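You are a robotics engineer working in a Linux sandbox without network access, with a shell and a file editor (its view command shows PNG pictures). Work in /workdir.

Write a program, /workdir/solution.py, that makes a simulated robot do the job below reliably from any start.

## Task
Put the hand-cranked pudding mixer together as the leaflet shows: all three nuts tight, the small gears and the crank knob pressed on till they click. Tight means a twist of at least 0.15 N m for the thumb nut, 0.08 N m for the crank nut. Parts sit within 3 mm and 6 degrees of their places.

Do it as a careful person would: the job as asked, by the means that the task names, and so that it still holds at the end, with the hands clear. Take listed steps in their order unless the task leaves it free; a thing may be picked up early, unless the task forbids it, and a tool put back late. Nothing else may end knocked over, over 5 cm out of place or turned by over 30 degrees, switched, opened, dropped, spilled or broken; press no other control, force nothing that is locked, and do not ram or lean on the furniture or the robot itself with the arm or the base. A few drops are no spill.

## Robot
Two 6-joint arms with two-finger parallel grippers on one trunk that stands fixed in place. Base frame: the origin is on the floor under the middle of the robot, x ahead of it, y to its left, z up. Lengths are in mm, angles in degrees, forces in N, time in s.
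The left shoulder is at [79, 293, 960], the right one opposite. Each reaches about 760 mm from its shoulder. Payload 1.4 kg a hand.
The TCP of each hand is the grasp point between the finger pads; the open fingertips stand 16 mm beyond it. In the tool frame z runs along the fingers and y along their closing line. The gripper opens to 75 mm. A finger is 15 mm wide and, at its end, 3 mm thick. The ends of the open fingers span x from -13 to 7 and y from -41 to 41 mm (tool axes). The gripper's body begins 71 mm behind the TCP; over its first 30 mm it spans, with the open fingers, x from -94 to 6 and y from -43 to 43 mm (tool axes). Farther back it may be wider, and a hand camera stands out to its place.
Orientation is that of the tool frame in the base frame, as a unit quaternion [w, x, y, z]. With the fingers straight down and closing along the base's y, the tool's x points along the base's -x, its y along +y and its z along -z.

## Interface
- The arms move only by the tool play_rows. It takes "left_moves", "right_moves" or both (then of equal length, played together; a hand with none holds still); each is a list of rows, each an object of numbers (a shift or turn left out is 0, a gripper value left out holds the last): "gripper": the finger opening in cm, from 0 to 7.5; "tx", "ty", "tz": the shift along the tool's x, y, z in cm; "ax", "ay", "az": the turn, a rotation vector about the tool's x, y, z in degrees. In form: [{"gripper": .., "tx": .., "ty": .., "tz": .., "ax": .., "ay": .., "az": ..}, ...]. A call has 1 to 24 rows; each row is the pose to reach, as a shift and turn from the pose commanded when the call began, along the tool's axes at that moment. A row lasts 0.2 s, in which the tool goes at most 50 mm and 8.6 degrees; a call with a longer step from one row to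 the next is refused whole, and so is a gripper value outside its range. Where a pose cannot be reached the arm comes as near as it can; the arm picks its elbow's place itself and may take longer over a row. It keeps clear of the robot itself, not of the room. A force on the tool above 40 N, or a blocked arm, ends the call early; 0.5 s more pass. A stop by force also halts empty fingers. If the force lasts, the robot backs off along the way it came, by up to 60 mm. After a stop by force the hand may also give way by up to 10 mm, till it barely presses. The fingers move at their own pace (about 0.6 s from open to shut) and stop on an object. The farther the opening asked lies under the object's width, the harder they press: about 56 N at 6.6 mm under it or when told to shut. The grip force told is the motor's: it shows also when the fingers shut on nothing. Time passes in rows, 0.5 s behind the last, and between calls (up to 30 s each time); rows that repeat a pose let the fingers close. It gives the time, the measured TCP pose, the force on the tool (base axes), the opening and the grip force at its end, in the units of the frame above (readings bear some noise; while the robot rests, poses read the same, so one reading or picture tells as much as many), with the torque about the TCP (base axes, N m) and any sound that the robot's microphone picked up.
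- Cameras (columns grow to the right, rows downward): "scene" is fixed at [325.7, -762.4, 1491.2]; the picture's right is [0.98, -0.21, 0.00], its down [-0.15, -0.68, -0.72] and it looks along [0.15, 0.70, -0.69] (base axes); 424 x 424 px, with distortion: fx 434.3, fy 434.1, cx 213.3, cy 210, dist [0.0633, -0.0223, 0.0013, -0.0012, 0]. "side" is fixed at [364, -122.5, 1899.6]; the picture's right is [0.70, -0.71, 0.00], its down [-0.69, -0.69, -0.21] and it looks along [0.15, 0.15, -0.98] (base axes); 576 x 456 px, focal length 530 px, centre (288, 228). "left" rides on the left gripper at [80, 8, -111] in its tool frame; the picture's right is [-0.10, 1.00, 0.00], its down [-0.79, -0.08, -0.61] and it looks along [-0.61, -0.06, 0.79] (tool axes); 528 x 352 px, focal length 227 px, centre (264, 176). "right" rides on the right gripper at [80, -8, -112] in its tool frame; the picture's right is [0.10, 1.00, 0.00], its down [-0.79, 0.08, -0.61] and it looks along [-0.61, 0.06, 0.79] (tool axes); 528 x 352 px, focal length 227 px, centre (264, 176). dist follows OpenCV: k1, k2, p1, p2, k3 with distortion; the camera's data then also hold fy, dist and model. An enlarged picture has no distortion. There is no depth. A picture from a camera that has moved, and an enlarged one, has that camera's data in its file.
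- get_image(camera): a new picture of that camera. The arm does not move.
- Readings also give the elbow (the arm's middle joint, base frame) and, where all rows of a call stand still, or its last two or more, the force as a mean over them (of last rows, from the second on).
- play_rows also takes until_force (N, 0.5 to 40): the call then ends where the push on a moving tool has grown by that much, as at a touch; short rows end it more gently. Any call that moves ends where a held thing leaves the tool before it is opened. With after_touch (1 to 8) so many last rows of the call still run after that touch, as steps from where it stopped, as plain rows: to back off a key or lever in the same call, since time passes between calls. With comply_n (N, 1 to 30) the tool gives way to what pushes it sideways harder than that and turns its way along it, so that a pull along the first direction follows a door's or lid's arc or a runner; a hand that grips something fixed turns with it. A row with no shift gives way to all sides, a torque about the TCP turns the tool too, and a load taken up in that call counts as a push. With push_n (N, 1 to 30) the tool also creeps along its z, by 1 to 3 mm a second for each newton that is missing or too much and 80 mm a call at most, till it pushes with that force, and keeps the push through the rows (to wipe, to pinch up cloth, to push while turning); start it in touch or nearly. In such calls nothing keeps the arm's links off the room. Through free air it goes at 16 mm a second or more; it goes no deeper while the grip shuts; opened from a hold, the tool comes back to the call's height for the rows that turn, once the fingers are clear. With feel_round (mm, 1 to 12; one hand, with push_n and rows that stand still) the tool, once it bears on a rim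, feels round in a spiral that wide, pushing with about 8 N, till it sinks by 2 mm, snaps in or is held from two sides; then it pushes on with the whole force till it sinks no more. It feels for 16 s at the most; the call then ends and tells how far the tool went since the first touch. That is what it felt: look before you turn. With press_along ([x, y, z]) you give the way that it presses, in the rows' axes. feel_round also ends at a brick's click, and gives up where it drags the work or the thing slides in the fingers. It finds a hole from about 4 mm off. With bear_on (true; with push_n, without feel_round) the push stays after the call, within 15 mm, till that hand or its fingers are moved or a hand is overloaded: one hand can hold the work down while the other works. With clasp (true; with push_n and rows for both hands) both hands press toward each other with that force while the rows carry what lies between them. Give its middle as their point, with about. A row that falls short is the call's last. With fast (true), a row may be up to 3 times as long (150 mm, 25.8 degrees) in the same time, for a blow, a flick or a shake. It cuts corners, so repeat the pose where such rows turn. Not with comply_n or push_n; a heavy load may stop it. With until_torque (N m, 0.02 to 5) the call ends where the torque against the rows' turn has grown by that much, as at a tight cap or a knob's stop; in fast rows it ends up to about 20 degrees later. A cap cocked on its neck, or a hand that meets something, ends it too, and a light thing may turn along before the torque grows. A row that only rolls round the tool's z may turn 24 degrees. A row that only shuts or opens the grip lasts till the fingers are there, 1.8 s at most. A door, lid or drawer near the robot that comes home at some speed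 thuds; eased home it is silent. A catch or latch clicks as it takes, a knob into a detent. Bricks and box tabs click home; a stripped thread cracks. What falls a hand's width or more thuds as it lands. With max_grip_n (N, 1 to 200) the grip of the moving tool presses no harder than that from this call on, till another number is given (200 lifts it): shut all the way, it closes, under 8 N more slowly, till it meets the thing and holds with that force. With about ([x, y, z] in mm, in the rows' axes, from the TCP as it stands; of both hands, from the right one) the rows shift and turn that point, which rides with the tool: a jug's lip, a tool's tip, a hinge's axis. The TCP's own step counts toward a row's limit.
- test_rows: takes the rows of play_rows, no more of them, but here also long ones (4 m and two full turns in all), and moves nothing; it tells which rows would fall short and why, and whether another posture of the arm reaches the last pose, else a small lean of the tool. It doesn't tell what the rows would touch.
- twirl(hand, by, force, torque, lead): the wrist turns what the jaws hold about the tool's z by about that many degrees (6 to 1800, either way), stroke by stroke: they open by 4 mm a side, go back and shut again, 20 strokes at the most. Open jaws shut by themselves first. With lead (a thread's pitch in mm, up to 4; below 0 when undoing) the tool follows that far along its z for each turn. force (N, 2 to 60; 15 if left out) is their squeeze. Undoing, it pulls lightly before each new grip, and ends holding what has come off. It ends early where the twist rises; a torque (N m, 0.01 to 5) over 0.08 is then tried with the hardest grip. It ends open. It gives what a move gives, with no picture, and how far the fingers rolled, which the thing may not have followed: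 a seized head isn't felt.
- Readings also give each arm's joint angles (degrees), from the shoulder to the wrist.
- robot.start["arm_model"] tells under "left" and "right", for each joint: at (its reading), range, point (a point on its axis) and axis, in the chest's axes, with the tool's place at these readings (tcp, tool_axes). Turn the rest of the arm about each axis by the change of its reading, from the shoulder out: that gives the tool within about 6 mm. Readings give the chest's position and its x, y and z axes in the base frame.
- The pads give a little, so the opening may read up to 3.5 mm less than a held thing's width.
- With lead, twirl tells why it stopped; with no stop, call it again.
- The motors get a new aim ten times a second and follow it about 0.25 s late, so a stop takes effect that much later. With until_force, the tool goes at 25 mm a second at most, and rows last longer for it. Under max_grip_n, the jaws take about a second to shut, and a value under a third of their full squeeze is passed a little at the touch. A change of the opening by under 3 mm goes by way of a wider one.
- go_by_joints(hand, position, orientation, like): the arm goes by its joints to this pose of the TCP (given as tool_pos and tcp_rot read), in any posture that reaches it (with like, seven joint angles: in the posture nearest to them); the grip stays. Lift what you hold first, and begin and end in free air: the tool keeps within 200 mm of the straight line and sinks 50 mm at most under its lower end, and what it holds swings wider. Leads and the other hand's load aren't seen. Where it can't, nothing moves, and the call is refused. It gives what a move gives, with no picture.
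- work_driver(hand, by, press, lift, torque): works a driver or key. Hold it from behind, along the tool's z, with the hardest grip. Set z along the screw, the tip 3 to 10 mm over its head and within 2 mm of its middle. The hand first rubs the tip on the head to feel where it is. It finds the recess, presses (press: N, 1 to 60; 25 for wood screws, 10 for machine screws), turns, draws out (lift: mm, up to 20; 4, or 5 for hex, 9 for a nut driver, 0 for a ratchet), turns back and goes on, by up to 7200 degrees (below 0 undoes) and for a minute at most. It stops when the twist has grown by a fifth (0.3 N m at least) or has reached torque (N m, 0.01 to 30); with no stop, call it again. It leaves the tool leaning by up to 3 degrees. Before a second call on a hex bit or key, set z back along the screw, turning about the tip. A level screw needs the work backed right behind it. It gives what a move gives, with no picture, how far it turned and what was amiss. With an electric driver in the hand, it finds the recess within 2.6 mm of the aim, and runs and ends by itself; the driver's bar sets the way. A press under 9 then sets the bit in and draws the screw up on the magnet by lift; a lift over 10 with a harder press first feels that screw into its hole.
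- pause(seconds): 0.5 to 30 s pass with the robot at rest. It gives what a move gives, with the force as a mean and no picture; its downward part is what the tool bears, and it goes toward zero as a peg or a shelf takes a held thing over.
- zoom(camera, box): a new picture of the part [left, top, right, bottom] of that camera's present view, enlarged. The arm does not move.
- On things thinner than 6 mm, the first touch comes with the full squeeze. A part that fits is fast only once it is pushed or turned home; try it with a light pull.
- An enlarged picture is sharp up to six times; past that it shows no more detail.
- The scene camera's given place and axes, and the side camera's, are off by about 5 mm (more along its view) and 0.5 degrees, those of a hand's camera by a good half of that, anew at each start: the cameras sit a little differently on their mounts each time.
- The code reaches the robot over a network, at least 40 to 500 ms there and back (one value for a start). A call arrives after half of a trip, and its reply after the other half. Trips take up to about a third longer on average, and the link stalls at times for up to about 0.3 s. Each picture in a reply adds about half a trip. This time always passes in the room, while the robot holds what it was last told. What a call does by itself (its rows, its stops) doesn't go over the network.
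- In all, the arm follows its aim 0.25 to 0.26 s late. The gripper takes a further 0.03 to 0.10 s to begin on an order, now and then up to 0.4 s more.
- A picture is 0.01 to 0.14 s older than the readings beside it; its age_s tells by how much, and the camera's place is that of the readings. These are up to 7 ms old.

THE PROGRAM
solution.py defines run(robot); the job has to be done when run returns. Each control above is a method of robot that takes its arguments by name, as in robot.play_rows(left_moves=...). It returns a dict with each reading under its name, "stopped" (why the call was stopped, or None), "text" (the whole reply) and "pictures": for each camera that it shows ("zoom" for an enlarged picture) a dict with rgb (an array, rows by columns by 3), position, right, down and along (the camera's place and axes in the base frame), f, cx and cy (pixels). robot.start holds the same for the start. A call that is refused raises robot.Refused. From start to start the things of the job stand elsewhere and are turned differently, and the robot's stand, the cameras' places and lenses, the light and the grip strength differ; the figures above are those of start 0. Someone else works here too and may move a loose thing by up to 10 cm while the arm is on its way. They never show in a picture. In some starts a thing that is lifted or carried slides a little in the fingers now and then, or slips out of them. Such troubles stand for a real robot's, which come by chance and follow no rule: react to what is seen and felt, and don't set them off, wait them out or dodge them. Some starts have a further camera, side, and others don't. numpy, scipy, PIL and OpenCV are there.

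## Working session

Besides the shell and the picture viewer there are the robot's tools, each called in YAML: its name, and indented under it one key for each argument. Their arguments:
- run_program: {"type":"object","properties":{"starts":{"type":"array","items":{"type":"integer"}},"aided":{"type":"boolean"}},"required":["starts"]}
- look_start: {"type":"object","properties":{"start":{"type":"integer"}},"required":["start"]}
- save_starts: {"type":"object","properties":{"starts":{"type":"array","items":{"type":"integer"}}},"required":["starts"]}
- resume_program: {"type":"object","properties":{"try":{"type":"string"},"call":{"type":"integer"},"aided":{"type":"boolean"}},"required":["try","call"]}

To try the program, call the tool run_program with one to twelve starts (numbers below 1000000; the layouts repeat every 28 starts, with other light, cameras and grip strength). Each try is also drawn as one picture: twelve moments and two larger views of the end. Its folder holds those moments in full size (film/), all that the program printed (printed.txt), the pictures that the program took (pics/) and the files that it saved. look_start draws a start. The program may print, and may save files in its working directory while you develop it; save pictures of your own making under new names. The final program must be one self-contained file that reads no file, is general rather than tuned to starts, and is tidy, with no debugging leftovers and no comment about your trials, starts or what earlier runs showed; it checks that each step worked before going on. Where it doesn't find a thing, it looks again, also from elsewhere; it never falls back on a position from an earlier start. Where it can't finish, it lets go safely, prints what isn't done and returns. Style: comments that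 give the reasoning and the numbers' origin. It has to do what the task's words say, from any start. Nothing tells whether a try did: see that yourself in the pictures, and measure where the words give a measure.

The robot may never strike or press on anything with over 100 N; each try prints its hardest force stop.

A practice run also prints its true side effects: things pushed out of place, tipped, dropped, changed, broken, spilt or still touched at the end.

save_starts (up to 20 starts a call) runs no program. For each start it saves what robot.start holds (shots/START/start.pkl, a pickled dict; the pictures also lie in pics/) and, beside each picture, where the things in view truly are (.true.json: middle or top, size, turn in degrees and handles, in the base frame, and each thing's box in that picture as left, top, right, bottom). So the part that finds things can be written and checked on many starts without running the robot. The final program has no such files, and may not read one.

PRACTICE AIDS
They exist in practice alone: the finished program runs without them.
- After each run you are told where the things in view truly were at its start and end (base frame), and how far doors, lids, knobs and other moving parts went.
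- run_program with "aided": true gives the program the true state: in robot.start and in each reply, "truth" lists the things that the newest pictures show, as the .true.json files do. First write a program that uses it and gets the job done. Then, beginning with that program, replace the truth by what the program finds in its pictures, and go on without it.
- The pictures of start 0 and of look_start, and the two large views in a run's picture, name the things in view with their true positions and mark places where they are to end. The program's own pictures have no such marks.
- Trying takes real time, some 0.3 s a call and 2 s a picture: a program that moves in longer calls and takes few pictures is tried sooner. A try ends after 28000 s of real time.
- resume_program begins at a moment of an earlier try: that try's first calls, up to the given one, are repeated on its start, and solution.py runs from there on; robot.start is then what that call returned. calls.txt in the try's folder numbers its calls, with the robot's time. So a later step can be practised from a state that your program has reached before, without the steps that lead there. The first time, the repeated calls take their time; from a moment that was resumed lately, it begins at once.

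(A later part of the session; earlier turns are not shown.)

```bash
cd /workdir && cat src/60_room.py src/65_plan.py src/68_detect.py src/70_sight.py
```

```text
# ======================================================================================
# Keeping clear: a height map of the table, and ways and viewpoints over it
# ======================================================================================

class Relief:
    """Heights of the things on the table, over a `level` that holds wherever nothing is known."""

    CELL, CORNER, CELLS = 2.0, np.array([0, -1000]), np.array([500, 1000])

    def __init__(self, things=(), level=TABLE):
        self.heights = {0: np.full(self.CELLS, level, np.float32)}
        solids = [apply(thing.T, corners) for thing in things for corners in thing.shape.hulls]
        for corners in sorted(solids, key=lambda corners: corners[:, 2].max()):
            outline = cv2.convexHull(self.cells(corners)[:, ::-1].astype(np.int32))
            cv2.fillConvexPoly(self.heights[0], outline, max(level, float(corners[:, 2].max())))

    def cells(self, points):
        return np.clip(np.round((points[..., :2] - self.CORNER) / self.CELL), 0, self.CELLS - 1).astype(int)

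    def under(self, points, beside=0):
        """The greatest height within `beside` mm of each point."""
        if beside not in self.heights:
            width = 2 * round(beside / self.CELL) + 1
            disc = cv2.getStructuringElement(cv2.MORPH_ELLIPSE, (width, width))
            self.heights[beside] = cv2.dilate(self.heights[0], disc)
        cells = self.cells(points)
        return self.heights[beside][cells[..., 0], cells[..., 1]]

    def room(self, points, beside):
        """The least height of the points over what lies within `beside` mm of them."""
        return float((points[..., 2] - self.under(points, beside)).min())


def in_own_way(arm, points):
    """Whether a hand there comes too near the robot's stand, its trunk or the arm's own foot.

    The numbers bound the poses that test_rows turns down."""
    x, y, z = points.T
    foot = np.hypot(x - arm.linkage.base[0], y - arm.linkage.base[1]) < 95
    return bool((((z < 875) & (x < 205)) | foot | ((y * arm.side < 150) & (x < 130))).any())


def body_of(arm, opening=None):
    """Points on the hand and what it holds, in the tool's frame."""
    points = hand_points(round(arm.opening if opening is None else opening), arm.side)
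    return np.r_[points, apply(arm.hold, arm.held.kind.points)] if arm.held else points


def straight(arm, A, B):
    """Joint readings along the straight line from pose A to pose B; None if it leaves the reach."""
    step = gap(B, A)
    count = math.ceil(max(norm(step[:3]) / 6, norm(step[3:]) / 2, 1))
    path = [arm.joints_for(nudged(A, step * k / count), spare=0.0) for k in range(count + 1)]
    return None if any(q is None for q in path) else path


def swing(a, b):
    """Joint readings from a to b, all joints moving evenly."""
    return list(np.linspace(a, b, math.ceil(np.abs(b - a).max() / 1.2) + 2))


def raised(arm, T, height):
    """Pose T lifted to that height, and drawn in toward the arm's base as far as its reach asks."""
    inward = unit((arm.linkage.base - T[:3, 3]) * [1, 1, 0])
    lift = max(height - T[2, 3], 0.0)
    for share in (0, 0.15, 0.3, 0.6, 1.0):
        high = shifted(T, lift * (UP + share * inward))
        if arm.joints_for(high, spare=0.5) is not None:
            return high
    return T


def way_to(arm, T, relief, margin, opening=None):
    """Three legs of joint readings that lead to pose T: up, across and down, as low as the margin allows.

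    Leaving and arriving, the hand may be nearer than the margin, but no nearer than it ends up."""
    start, body = arm.T, body_of(arm, max(arm.opening, opening or 0))

    def room(path, beside):
        places = [apply(arm.model(q), body) for q in path[::3] + path[-1:]]
        if any(in_own_way(arm, points) for points in places[1:-1]):
            return -math.inf
        return min(relief.room(points, beside) for points in places)

    # Where the even swing passes too near the robot, a stop halfway with the elbow opened helps.
    for bulge in (0, 25):
        for height in [-1000] + [max(start[2, 3], T[2, 3]) + more for more in (0, 20, 45, 80, 120, 180, 250)]:
            up, down = straight(arm, start, raised(arm, start, height)), straight(arm, raised(arm, T, height), T)
            if up is None:      # at the very edge of the reach
                up = [arm.linkage.joints(arm.read, nearest=True)]
            if down is None:
                continue
            halfway = (up[-1] + down[0]) / 2 + bulge * np.array([0, 0.5, -1, 0.3, 0, 0])
            across = swing(up[-1], halfway) + swing(halfway, down[0])
            if (arm.linkage.allows(halfway, 0) and room(across, 14) > margin
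                    and room(up, 2) > min(room(up[:1], 2) - 1, 4) and room(down, 2) > min(room(down[-1:], 2) - 1, 4)):
                return up, across, down
    raise Trouble(f"the {arm.name} arm has no clear way to {T[:3, 3].round()}")


def viewpoints(arm, point, distances, relief, margin, furthest):
    """Clear poses, as (pose, joints, turn, tilt), whose camera sees the point past the fingertips.

    No part of the hand goes beyond x = `furthest`, behind which the leaflet stands."""
    out = point - arm.linkage.base
    body, found = body_of(arm), []
    for distance in distances:
        # The fingers hide the lower half of the picture; this ray is the middle of the upper half.
        seen = arm.mount[:3, 3] + distance * np.array([-0.34, 0, 0.94])
        for turn in (0, -25, 25, -50, 50, -75, 75, -100, 100):
            for tilt in (0, -15, 15, 30, 45):
                R = facing(math.degrees(math.atan2(out[1], out[0])) + turn, tilt)
                T = pose(point - R @ seen, R)
                q = arm.joints_for(T, spare=6.0)
                # Nearer than 220 mm to the trunk, or far across it, the other arm would be in the way.
                if q is not None and T[0, 3] > 220 and -75 < q[0] * arm.side < 80:
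                    points = apply(T, body)
                    if relief.room(points, 14) > margin and points[:, 0].max() < furthest and not in_own_way(arm, points):
                        found.append((T, q, turn, tilt))
    return found


# ======================================================================================
# Planning: which hand takes a part how, so that it can also put it where it belongs
# ======================================================================================

class Grip:
    """A way to hold a part. hold: its pose in the tool's frame; gape: the opening next to it."""

    def __init__(self, kind, handle, turn, tilt, spare=14.0):
        point, self.width, _ = kind.handles[handle]
        self.kind, self.handle, self.tilt, self.gape = kind, handle, tilt, min(self.width + spare, 75.0)
        self.cost = abs(tilt) / 12 + 2.5 * (handle > 0) + 2 * (spare < 14)
        # A fingertip is a wedge whose end spans x = -4 to 6 at z = 15 to 16. The handle's upright
        # line leaves by that end, and one of these corners is the lowest point.
        R = facing(turn, tilt)
        tip = np.array([1 + 2.5 * math.sin(math.radians(tilt)), 0, 15])
        drop = -((np.array([[5.8, 0, 16], [-3, 0, 16]]) - tip) @ R[2]).min()
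        self.hold = inv(pose(point + drop * UP - R @ tip, R))
        # How high over its grip the hand waits: clear of a low part, and round a tall one's tip.
        self.rise = min(kind.height - point[2] + 14, 30.0)


@functools.lru_cache(None)
def grips_of(kind, makeshift):
    """The grips in which the hand is clear of the part itself. Beyond 56 degrees of tilt the
    camera hangs lower than any part."""
    tilts = (0, 10, 20, 30, 38, 45, 50, 53, 56)
    if makeshift:
        grips = [Grip(kind, handle, turn + more, tilt, 7.0) for handle, (_, _, turns) in enumerate(kind.handles)
                 for turn in turns for more in ((0, 7.5) if turns is ANY else (0,)) for tilt in (-24, -12) + tilts]
    else:
        grips = [Grip(kind, 0, turn, tilt) for turn in kind.handles[0][2] for tilt in tilts]
    thing = Thing(kind, upright([500, 0, TABLE]))
    relief = Relief([thing], 0)
    return [grip for grip in grips
            if relief.room(apply(thing.T @ inv(grip.hold), hand_points(round(grip.width + 16), 1)), 0) > 1]


def hover_over(arm, T, rise):
    """Where the hand waits and looks before it goes to pose T round a part: `rise` mm higher,
    and drawn back along the fingers if it must be."""
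    for back in (0.0, 0.5, 1.0):
        way = (1 - back) * UP - back * T[:3, 2]
        hover = shifted(T, rise * way / way[2])
        if arm.joints_for(shifted(hover, 6 * UP)) is not None:
            return hover
    return None


def strain(arm, T, opening, relief):
    """How awkward a pose of the hand is: 0 if not at all, None if it is out of the question."""
    q = arm.joints_for(T, spare=2.5)
    if q is None or not -80 < q[0] * arm.side < 85:
        return None
    hand = hand_points(round(opening), arm.side)
    points, tips = apply(T, hand), hand[:, 2] > -25
    if relief.room(points[tips], 0) < 1 or relief.room(points[~tips], 6) < 3 or in_own_way(arm, points):
        return None
    cramped = sum(relief.room(points[tips], beside) < 1 or relief.room(points[~tips], 2 * beside + 4) < 7
                  for beside in (2, 4, 8))
    spare = min((q - arm.linkage.LOW).min(), (arm.linkage.HIGH - q).min())
    return 1.2 * cramped + max(0, 12 - spare) / 4 + abs(q[5]) / 200


class Move:
    """An arm takes a part in a grip and brings it to the pose `goal`."""

    def __init__(self, cost, arm, grip, goal=None):
        self.cost, self.arm, self.grip, self.goal = cost, arm, grip, goal


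def takings(arms, kind, T, relief, makeshift=False):
    """The ways to take a part that stands at T, best first; the relief is that of all else."""
    found = []
    for arm in arms:
        for grip in grips_of(kind, makeshift):
            tool = T @ inv(grip.hold)
            cost = strain(arm, tool, grip.gape, relief)
            if cost is not None:
                hover = hover_over(arm, tool, grip.rise)
                if hover is not None and strain(arm, hover, grip.gape, relief) is not None:
                    found.append(Move(cost + grip.cost, arm, grip))
    return sorted(found, key=lambda move: move.cost)


def bringing(takes, goals, rise, relief):
    """The best of those ways that also brings the part down on one of the goals from `rise` mm above."""
    best, tried = None, set()
    for take in takes:
        if best and best.cost <= take.cost:
            break
        if take.grip.kind.spins is ANY:       # then all headings of the hand come to the same
            if (take.arm, take.grip.tilt) in tried:
                continue
            tried.add((take.arm, take.grip.tilt))
        for goal in goals:
            tool = goal @ inv(take.grip.hold)
            cost = strain(take.arm, tool, take.grip.gape, relief)
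            if cost is not None and (not best or take.cost + cost < best.cost):
                if take.arm.joints_for(shifted(tool, rise * UP)) is not None:
                    best = Move(take.cost + cost, take.arm, take.grip, goal)
    return best


def spun(seats, spins):
    return [seat @ upright([0, 0, 0], spin) for seat in seats for spin in spins]


def reach_of(arms, point):
    """The arm that is nearest to a point, and its distance as seen from above."""
    return min(((norm((point - arm.linkage.base)[:2]), arm) for arm in arms), key=lambda pair: pair[0])[::-1]


def rim_grips():
    """Poses of the tool, in the bowl's frame, with a finger on either side of its wall.

    The wall leans out by 12 degrees, and its middle is at radius 90 where the fingertips come."""
    return [upright([0, 0, 0], round_by) @ pose([90, 0, 73], rot([0, 11.9, 0]) @ facing(flip, tilt)) @ pose([-1, 0, -15])
            for round_by in range(0, 360, 15) if 40 < round_by % 180 < 140 for flip in (90, -90) for tilt in (0, 15)]


def slide_poses(A, B):
    step = gap(B, A)
    count = math.ceil(max(norm(step[:3]) / 15, abs(step[5]) / 7, 1))
    return [nudged(A, step * k / count) for k in range(count + 1)]


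def swept_by(poses, things):
    """Those of the things that the bowl would touch, or come to stand too near to, on its slide.

    Low things only meet its foot; but where it ends, the hand must be able to reach them."""
    middles = np.array([T[:2, 3] for T in poses])
    ears = np.array([apply(T, [way * STUD, 0, 0])[:2] for T in poses for way in (-1, 1)])
    found = []
    for thing in things:
        points = apply(thing.T, thing.kind.rim)[:, None, :2]
        from_middle = np.linalg.norm(points - middles, axis=2)
        if thing.kind.handles:
            tall = thing.kind.height > 60
            near = from_middle.min() < (108 if tall else 97) or from_middle[:, -1].min() < 112
            near |= tall and np.linalg.norm(points - ears, axis=2).min() < 38
            near &= from_middle[:, 1:].min() < from_middle[:, 0].min() + 1 or tall
        else:
            near = from_middle[:, 1:].min() < min(88, from_middle[:, 0].min())
        if near:
            found.append(thing)
    return found


# ======================================================================================
# Where in some views a kind of thing may stand
# ======================================================================================

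@functools.lru_cache(None)
def usual_outline(kind, azimuth, slant):
    """The edges, about the kind's middle, that show from a camera's usual distance in that direction.

    Their weights are dealt into columns by the way they run in the picture: a mere line then
    agrees with one column only."""
    R = rot([0, 0, azimuth]) @ rot([0, slant, 0])
    eye = kind.middle + 330 * R @ UP
    points, tangents, weights = kind.shape.edges(eye)
    shown = np.flatnonzero(~kind.shape.hides(eye, points))
    ways = np.round(np.arctan2(tangents @ R[:, 1], tangents @ R[:, 0]) / (math.pi / 4)) % 4
    columns = [shown[ways[shown] == way] for way in range(4)]
    columns = [some for some in columns if weights[some].sum() > 0.05 * weights[shown].sum()]
    rows = [some[np.linspace(0, len(some) - 1, 64 // len(columns)).astype(int)] for some in columns]
    dealt = np.kron(np.eye(len(rows)), np.ones((len(rows[0]), 1)))
    rows = np.concatenate(rows)
    return points[rows] - kind.middle, tangents[rows], dealt * weights[rows, None]


def guesses(views, kind, area, floors, known, count):
    """The upright poses within the area (x0, x1, y0, y1) whose outlines agree best with what the
    known (shape, pose) things leave unexplained in the views."""
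    step = float(np.clip(kind.extent / 8, 2.5, 10))
    turns = math.ceil(math.radians(kind.period) * kind.extent / step / 1.5) if kind.period > 60 else 1
    yaws = np.arange(turns) * kind.period / turns
    xs, ys = np.arange(area[0], area[1], step), np.arange(area[2], area[3], step)
    places = np.stack(np.meshgrid(xs, ys, [0.0], indexing="ij"), -1).reshape(-1, 3)
    places[:, 2] = floors.under(places)
    total, weight = np.zeros((turns, len(xs), len(ys)), np.float32), np.zeros(len(places))
    for view in views:
        view, middles = view.without(known), places + kind.height / 2 * UP
        sights = view.eye - middles
        slants = np.degrees(np.arccos(unit(sights)[:, 2]))
        shown, near = np.zeros(len(places)), np.flatnonzero(slants < 62)
        for aside in at_height(ring(0.6 * kind.extent, 5), 0):
            u, v = view.pixels(middles[near] + aside).T
            inside = (u >= 0) & (u < view.size[0]) & (v >= 0) & (v < view.size[1])
            shown[near[inside]] += view.free[v[inside].astype(int), u[inside].astype(int)] / 5
        shown = shown > (0.5 if kind.extent < 60 else 0.3)
        # Places that are seen from nearly the same direction share one outline.
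        azimuths = np.degrees(np.arctan2(sights[:, 1], sights[:, 0]))
        groups = np.round(np.c_[azimuths / 20, slants / 12]).astype(int)
        scores = np.zeros((turns, len(places)), np.float32)
        for azimuth, slant in np.unique(groups[shown], axis=0):
            members = np.flatnonzero(shown & (groups == (azimuth, slant)).all(1))
            for k, yaw in enumerate(yaws):
                poses = np.tile(upright([0, 0, 0], yaw), (len(members), 1, 1))
                poses[:, :3, 3] = places[members]
                edges = usual_outline(kind, round(azimuth - yaw / 20) % 18 * 20, int(slant) * 12)
                shares = view.agreement(edges, poses, 0.6 * step)
                scores[k, members] = np.exp(np.log(np.maximum(shares, 0.02)).mean(1))
        # The views disagree by some millimetres, so each may have its best place a little aside.
        width = 2 * round(3.5 / step) + 1
        total += maximum_filter(scores.reshape(total.shape), (1, width, width))
        weight += shown
    total = total.reshape(turns, -1)
    poses = np.tile(np.eye(4), (len(places), 1, 1))
    poses[:, :3, 3], poses[:, :3, :3] = places, np.array([rot([0, 0, yaw]) for yaw in yaws])[total.argmax(0)]
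    best = peaks(poses, total.max(0) / (weight + 0.7), count, max(12.0, 0.15 * kind.extent))
    return [(T @ pose(-kind.middle), score) for T, score in best]


# ======================================================================================
# Finding the things
# ======================================================================================

class Lookout:
    """Knows where the things are, by looking at them."""

    def __init__(self, robot):
        self.robot = robot
        self.arms = [Arm(robot, "left"), Arm(robot, "right")]
        self.things, self.bowl = [], None
        self.mounted = []       # the parts that are on the bowl, and go where it goes
        self.surveyed = False
        self.furthest = 700.0

    def relief(self, but=()):
        # Until the table has been surveyed, something as tall as the bowl may stand anywhere.
        things = [thing for thing in self.things if thing not in but]
        return Relief(things, TABLE if self.surveyed else TABLE + 125)

    def go(self, arm, T, opening=None):
        for other in self.arms:
            if other is not arm:
                self.park(other)
        arm.follow(way_to(arm, T, self.relief([arm.held]), 15, opening), opening)

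    def park(self, arm):
        """Out to the side and high up, clear of the other arm and of the cameras' view."""
        T = pose(arm.linkage.base + [150, 190 * arm.side, 30], facing(50 * arm.side))
        if norm(arm.T[:3, 3] - T[:3, 3]) > 60:
            arm.follow(way_to(arm, T, self.relief([arm.held]), 15))

    def bowl_guesses(self, views):
        """Likely places of the bowl: green patches with its round outline."""
        poses = poses_at(np.arange(250, 850, 6), np.arange(-600, 600, 6), [TABLE], [0])
        scores = np.zeros(len(poses))
        for view in views:
            points, tangents, weights = view.outline(self.bowl.shape, upright([550, 0, TABLE]))
            wall = np.abs(np.hypot(points[:, 0], points[:, 1]) - 84) < 12
            red, green, blue = view.blurred(1.5).transpose(2, 0, 1) + 10
            mint = ((green > 1.08 * red) & (green > blue)).astype(np.float32)
            mint = cv2.GaussianBlur(mint, (0, 0), 40 * view.scale([550, 0, TABLE]))
            share = sample(mint, view.pixels(poses[:, :3, 3] + 55 * UP))
            outline = view.agreement((points[wall], tangents[wall], weights[wall]), poses, 4, 80)
            scores = np.maximum(scores, (outline + 0.5 * share) * view.shows(poses[:, :3, 3] + 55 * UP))
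        return [T for T, _ in peaks(poses, scores, 3, 80)]

    def sight_bowl(self, view, yaw_known):
        """Fit the bowl in a view whose direction may be 9 degrees off."""
        shape, fits = self.bowl.shape, []
        yaws = [0] if yaw_known else range(0, 180, 10)
        swings = np.array([view.T @ pose(R=rot([x, y, 0])) @ inv(view.T)
                           for x in np.arange(-9, 9.1, 0.6) for y in np.arange(-9, 9.1, 0.6)])
        for yaw in yaws:
            T = self.bowl.T @ upright([0, 0, 0], yaw)
            scores = view.agreement(view.outline(shape, T), swings @ T, 2.5)
            fits += [(score, T) for T, score in peaks(swings @ T, scores, 2, 4)]
        fits = [fit([view], shape, T, [20, 20, 20, 4, 4, 6], reach=reach)
                for _, T in sorted(fits, key=lambda pair: -pair[0])[:4] for reach in (4, 9)]
        best = max(fits, key=lambda found: found.score)
        # The rim's two edges are 3.7 mm apart, and a fit can take one for the other.
        tries = [fit([view], shape, shifted(best.T, 3 * way * axis), [20, 20, 20, 4, 4, 6], reach=2)
                 for axis in view.T[:3, :3].T for way in (-1, 1)]
        return max(tries + [best], key=lambda found: found.score)

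    def learn_arms(self):
        """Find the bowl, and learn the arms' errors by seeing it from postures that differ a lot."""
        for arm in self.arms:
            self.park(arm)
        fixed = [View(self.robot.get_image(camera=name)["pictures"][name])
                 for name in ("scene", "side") if name in self.robot.start["pictures"]]
        self.bowl = Thing(BOWL, upright([550, 0, TABLE]))
        guesses, sightings = self.bowl_guesses(fixed), []
        self.bowl.T = guesses.pop(0)
        for arm in sorted(self.arms, key=lambda arm: norm(arm.linkage.base - self.bowl.T[:3, 3])):
            used, pictures, seen = [], [], 0
            while seen < 6:
                if len(used) > 14:
                    raise Trouble(f"the {arm.name} hand's camera does not find the bowl")
                middle = self.bowl.T[:3, 3] + 50 * UP
                options = viewpoints(arm, middle, (300, 380), self.relief(), 15, middle[0] + 100)
                if used:
                    T, q, _, _ = max(options, key=lambda o: min(norm((o[1] - q) * [2, 1, 1, 1, 1, 0.5]) for q in used))
                else:
                    T, q, _, _ = min(options, key=lambda o: abs(o[2]) + abs(o[3] - 15))
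                used.append(q)
                self.go(arm, T, 75)
                view = arm.picture()
                pictures.append(view)
                found = self.sight_bowl(view, bool(sightings))
                if found.score > 0.45:
                    close = arm.close_up(apply(found.T, self.bowl.shape.corners), 6)
                    arm.compare_mount()
                    found = fit([close], self.bowl.shape, close.T @ inv(view.T) @ found.T, [10, 10, 10, 3, 3, 3])
                    view = close
                debug("cal", arm.name, q.round(), round(found.score, 2), found.T[:3, 3].round(1))
                if found.score < 0.55:
                    if not sightings and guesses:
                        self.bowl.T, used = guesses.pop(0), []
                    continue
                if not sightings:
                    self.bowl.T = upright([*found.T[:2, 3], TABLE], yaw_of(found.T))
                turn = np.kron(np.eye(2), view.T[:3, :3])
                # Neighbouring edge samples err alike, so a fit is less sure than its sum says.
                covariance = 9 * np.linalg.inv(turn.T @ found.info @ turn + 0.01 * np.eye(6))
                q = arm.linkage.joints(view.told @ inv(arm.told_mount), nearest=True)
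                sightings.append((arm, q, inv(view.T) @ found.T, covariance))
                seen += 1
                if seen in (1, 6):
                    score = arm.find_mount(pictures)
                    debug("mount", round(score, 2), gap(arm.mount, arm.told_mount).round(2))
                self.bowl.T, misfits = calibrate(self.arms, sightings, self.bowl.T)
            debug(arm.errors.round(2), np.round(misfits, 1), self.bowl.T[:3, 3].round(1))
        self.things.append(self.bowl)
        self.furthest, self.middle = self.bowl.T[0, 3] + 100, self.bowl.T[1, 3]

    # ---- the table ----

    def scan(self, points, turn=0.0):
        """Views of the table round each of the points, with the hand turned about so from its arm."""
        views = []
        for point in points:
            arm = reach_of(self.arms, point)[0]
            options = viewpoints(arm, point, (300, 360, 430), self.relief(), 15, self.furthest)
            if options:
                T = min(options, key=lambda o: 0.3 * abs(o[2] - turn) + abs(o[3]) + 0.3 * norm((o[0] @ arm.mount)[:3, 3] - point))[0]
                self.go(arm, T)
                views += arm.overview()
        return views

    def table_points(self, more=0.0):
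        """Points that cover the table, which ends about 560 mm to either side of the bowl, in a snake."""
        return [np.array([x - more / 2, self.middle + y, TABLE]) for k, y in enumerate((420 - more, 140 - more, more - 140, more - 420))
                for x in (330, 500, 670)[::1 if k % 2 else -1]]

    # ---- close looks ----

    def blockers(self, view, point, but=()):
        """The (shape, pose) of the things that may stand between the camera and a point."""
        found, sight = [], (point - view.eye)[:2]
        for thing in self.things:
            if thing not in but and not any(thing is arm.held for arm in self.arms):
                offset = (thing.T[:3, 3] - view.eye)[:2]
                nearest = sight * np.clip(offset @ sight / (sight @ sight), 0, 1)
                if norm(offset - nearest) < np.abs(thing.shape.corners[:, :2]).max() + 70:
                    found.append((thing.shape, thing.T))
        return found

    def search(self, view, thing, radius, swing=12.0):
        """The best fit of a standing thing within `radius` mm and `swing` degrees of its pose."""
        x, y, z = thing.T[:3, 3]
        blockers = self.blockers(view, thing.T[:3, 3], [thing])
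        extent = np.abs(thing.shape.corners[:, :2]).max()
        swing, step = min(swing, thing.kind.period / 2), max(1.0, radius / 12)
        steps = np.arange(-radius, radius + 0.1, step)
        yaws = np.linspace(-swing, swing, 2 * math.ceil(math.radians(swing) * extent / step / 1.5) + 1)
        poses = poses_at(x + steps, y + steps, [z], yaw_of(thing.T) + yaws)
        level = upright([x, y, z], yaw_of(thing.T))
        scores = view.agreement(view.outline(thing.shape, level, blockers), poses, 0.7 * step)
        spread = [4, 4, 1.2, 0.4, 0.4, 6 if thing.kind.period else 0.01]
        fits = [fit([view], thing.shape, T, spread, blockers, reach=1.5 * step) for T, _ in peaks(poses, scores, 2, 3)]
        return max(fits + [Fit(thing.T)], key=lambda found: found.score)

    def look_at(self, arm, thing, radius=7.0):
        """A close look at a standing thing from where the hand is."""
        view = arm.close_up(apply(thing.T, thing.shape.corners), radius + 2)
        found = self.search(view, thing, radius)
        debug("look", thing.kind.name, round(found.score, 2), gap(found.T, thing.T))
        if found.score > 0.45:
            thing.T = found.T
        return found.score > 0.45

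    def mixer(self):
        """The bowl with what is on it, as one shape. The beaters are loose, and are left out."""
        back = inv(self.bowl.T)
        return Group([(thing.shape, back @ thing.T) for thing in [self.bowl] + self.mounted if thing.kind is not BEATER])

    def shift_mixer(self, T):
        for thing in self.mounted:
            thing.T = T @ inv(self.bowl.T) @ thing.T
        self.bowl.T = T

    def sight_mixer(self, views, reach=4.0):
        level = upright([*self.bowl.T[:2, 3], TABLE], yaw_of(self.bowl.T))
        found = fit(views, self.mixer(), self.bowl.T, [5, 5, 2, 0.5, 0.5, 3], reach=reach, anchor=level)
        debug("mixer", round(found.score, 2), gap(found.T, self.bowl.T), found.T[2, 3].round(1))
        if found.score > 0.45:
            self.shift_mixer(found.T)
        return found.score > 0.45

    def sight_held(self, arm, view):
        """Measure how the part lies in the fingers. It can only slide and turn in the plane between them."""
        view, shape = view.moved(arm.mount), arm.held.shape
        fingers = [(finger_shape(arm.opening + 1.6, edges=False), np.eye(4))]
        spread = [1, 1, 1, 2, 2, 2]
        best = fit([view], shape, arm.hold, spread, fingers)
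        pads, poses = pose([0, 0, 10]), []
        for turn in np.arange(-32, 33, 4):
            turned = pads @ pose(R=rot([0, turn, 0])) @ inv(pads) @ arm.hold
            poses.append(poses_at(np.arange(-12, 13, 2), [0], np.arange(-10, 21, 2), [0]) @ turned)
        poses = np.concatenate(poses)
        scores = view.agreement(view.outline(shape, arm.hold, fingers), poses, 1.2)
        for T, _ in peaks(poses, scores, 3, 3):
            slid = fit([view], shape, T, [3, 1, 3, 2, 4, 4], fingers, 3)
            slid = fit([view], shape, slid.T, spread, fingers)
            if slid.score > best.score + 0.05:
                best = slid
        debug("held", round(best.score, 2), gap(best.T, arm.hold), arm.opening)
        if best.score > 0.4:
            arm.hold = best.T
        return best.score > 0.4
```

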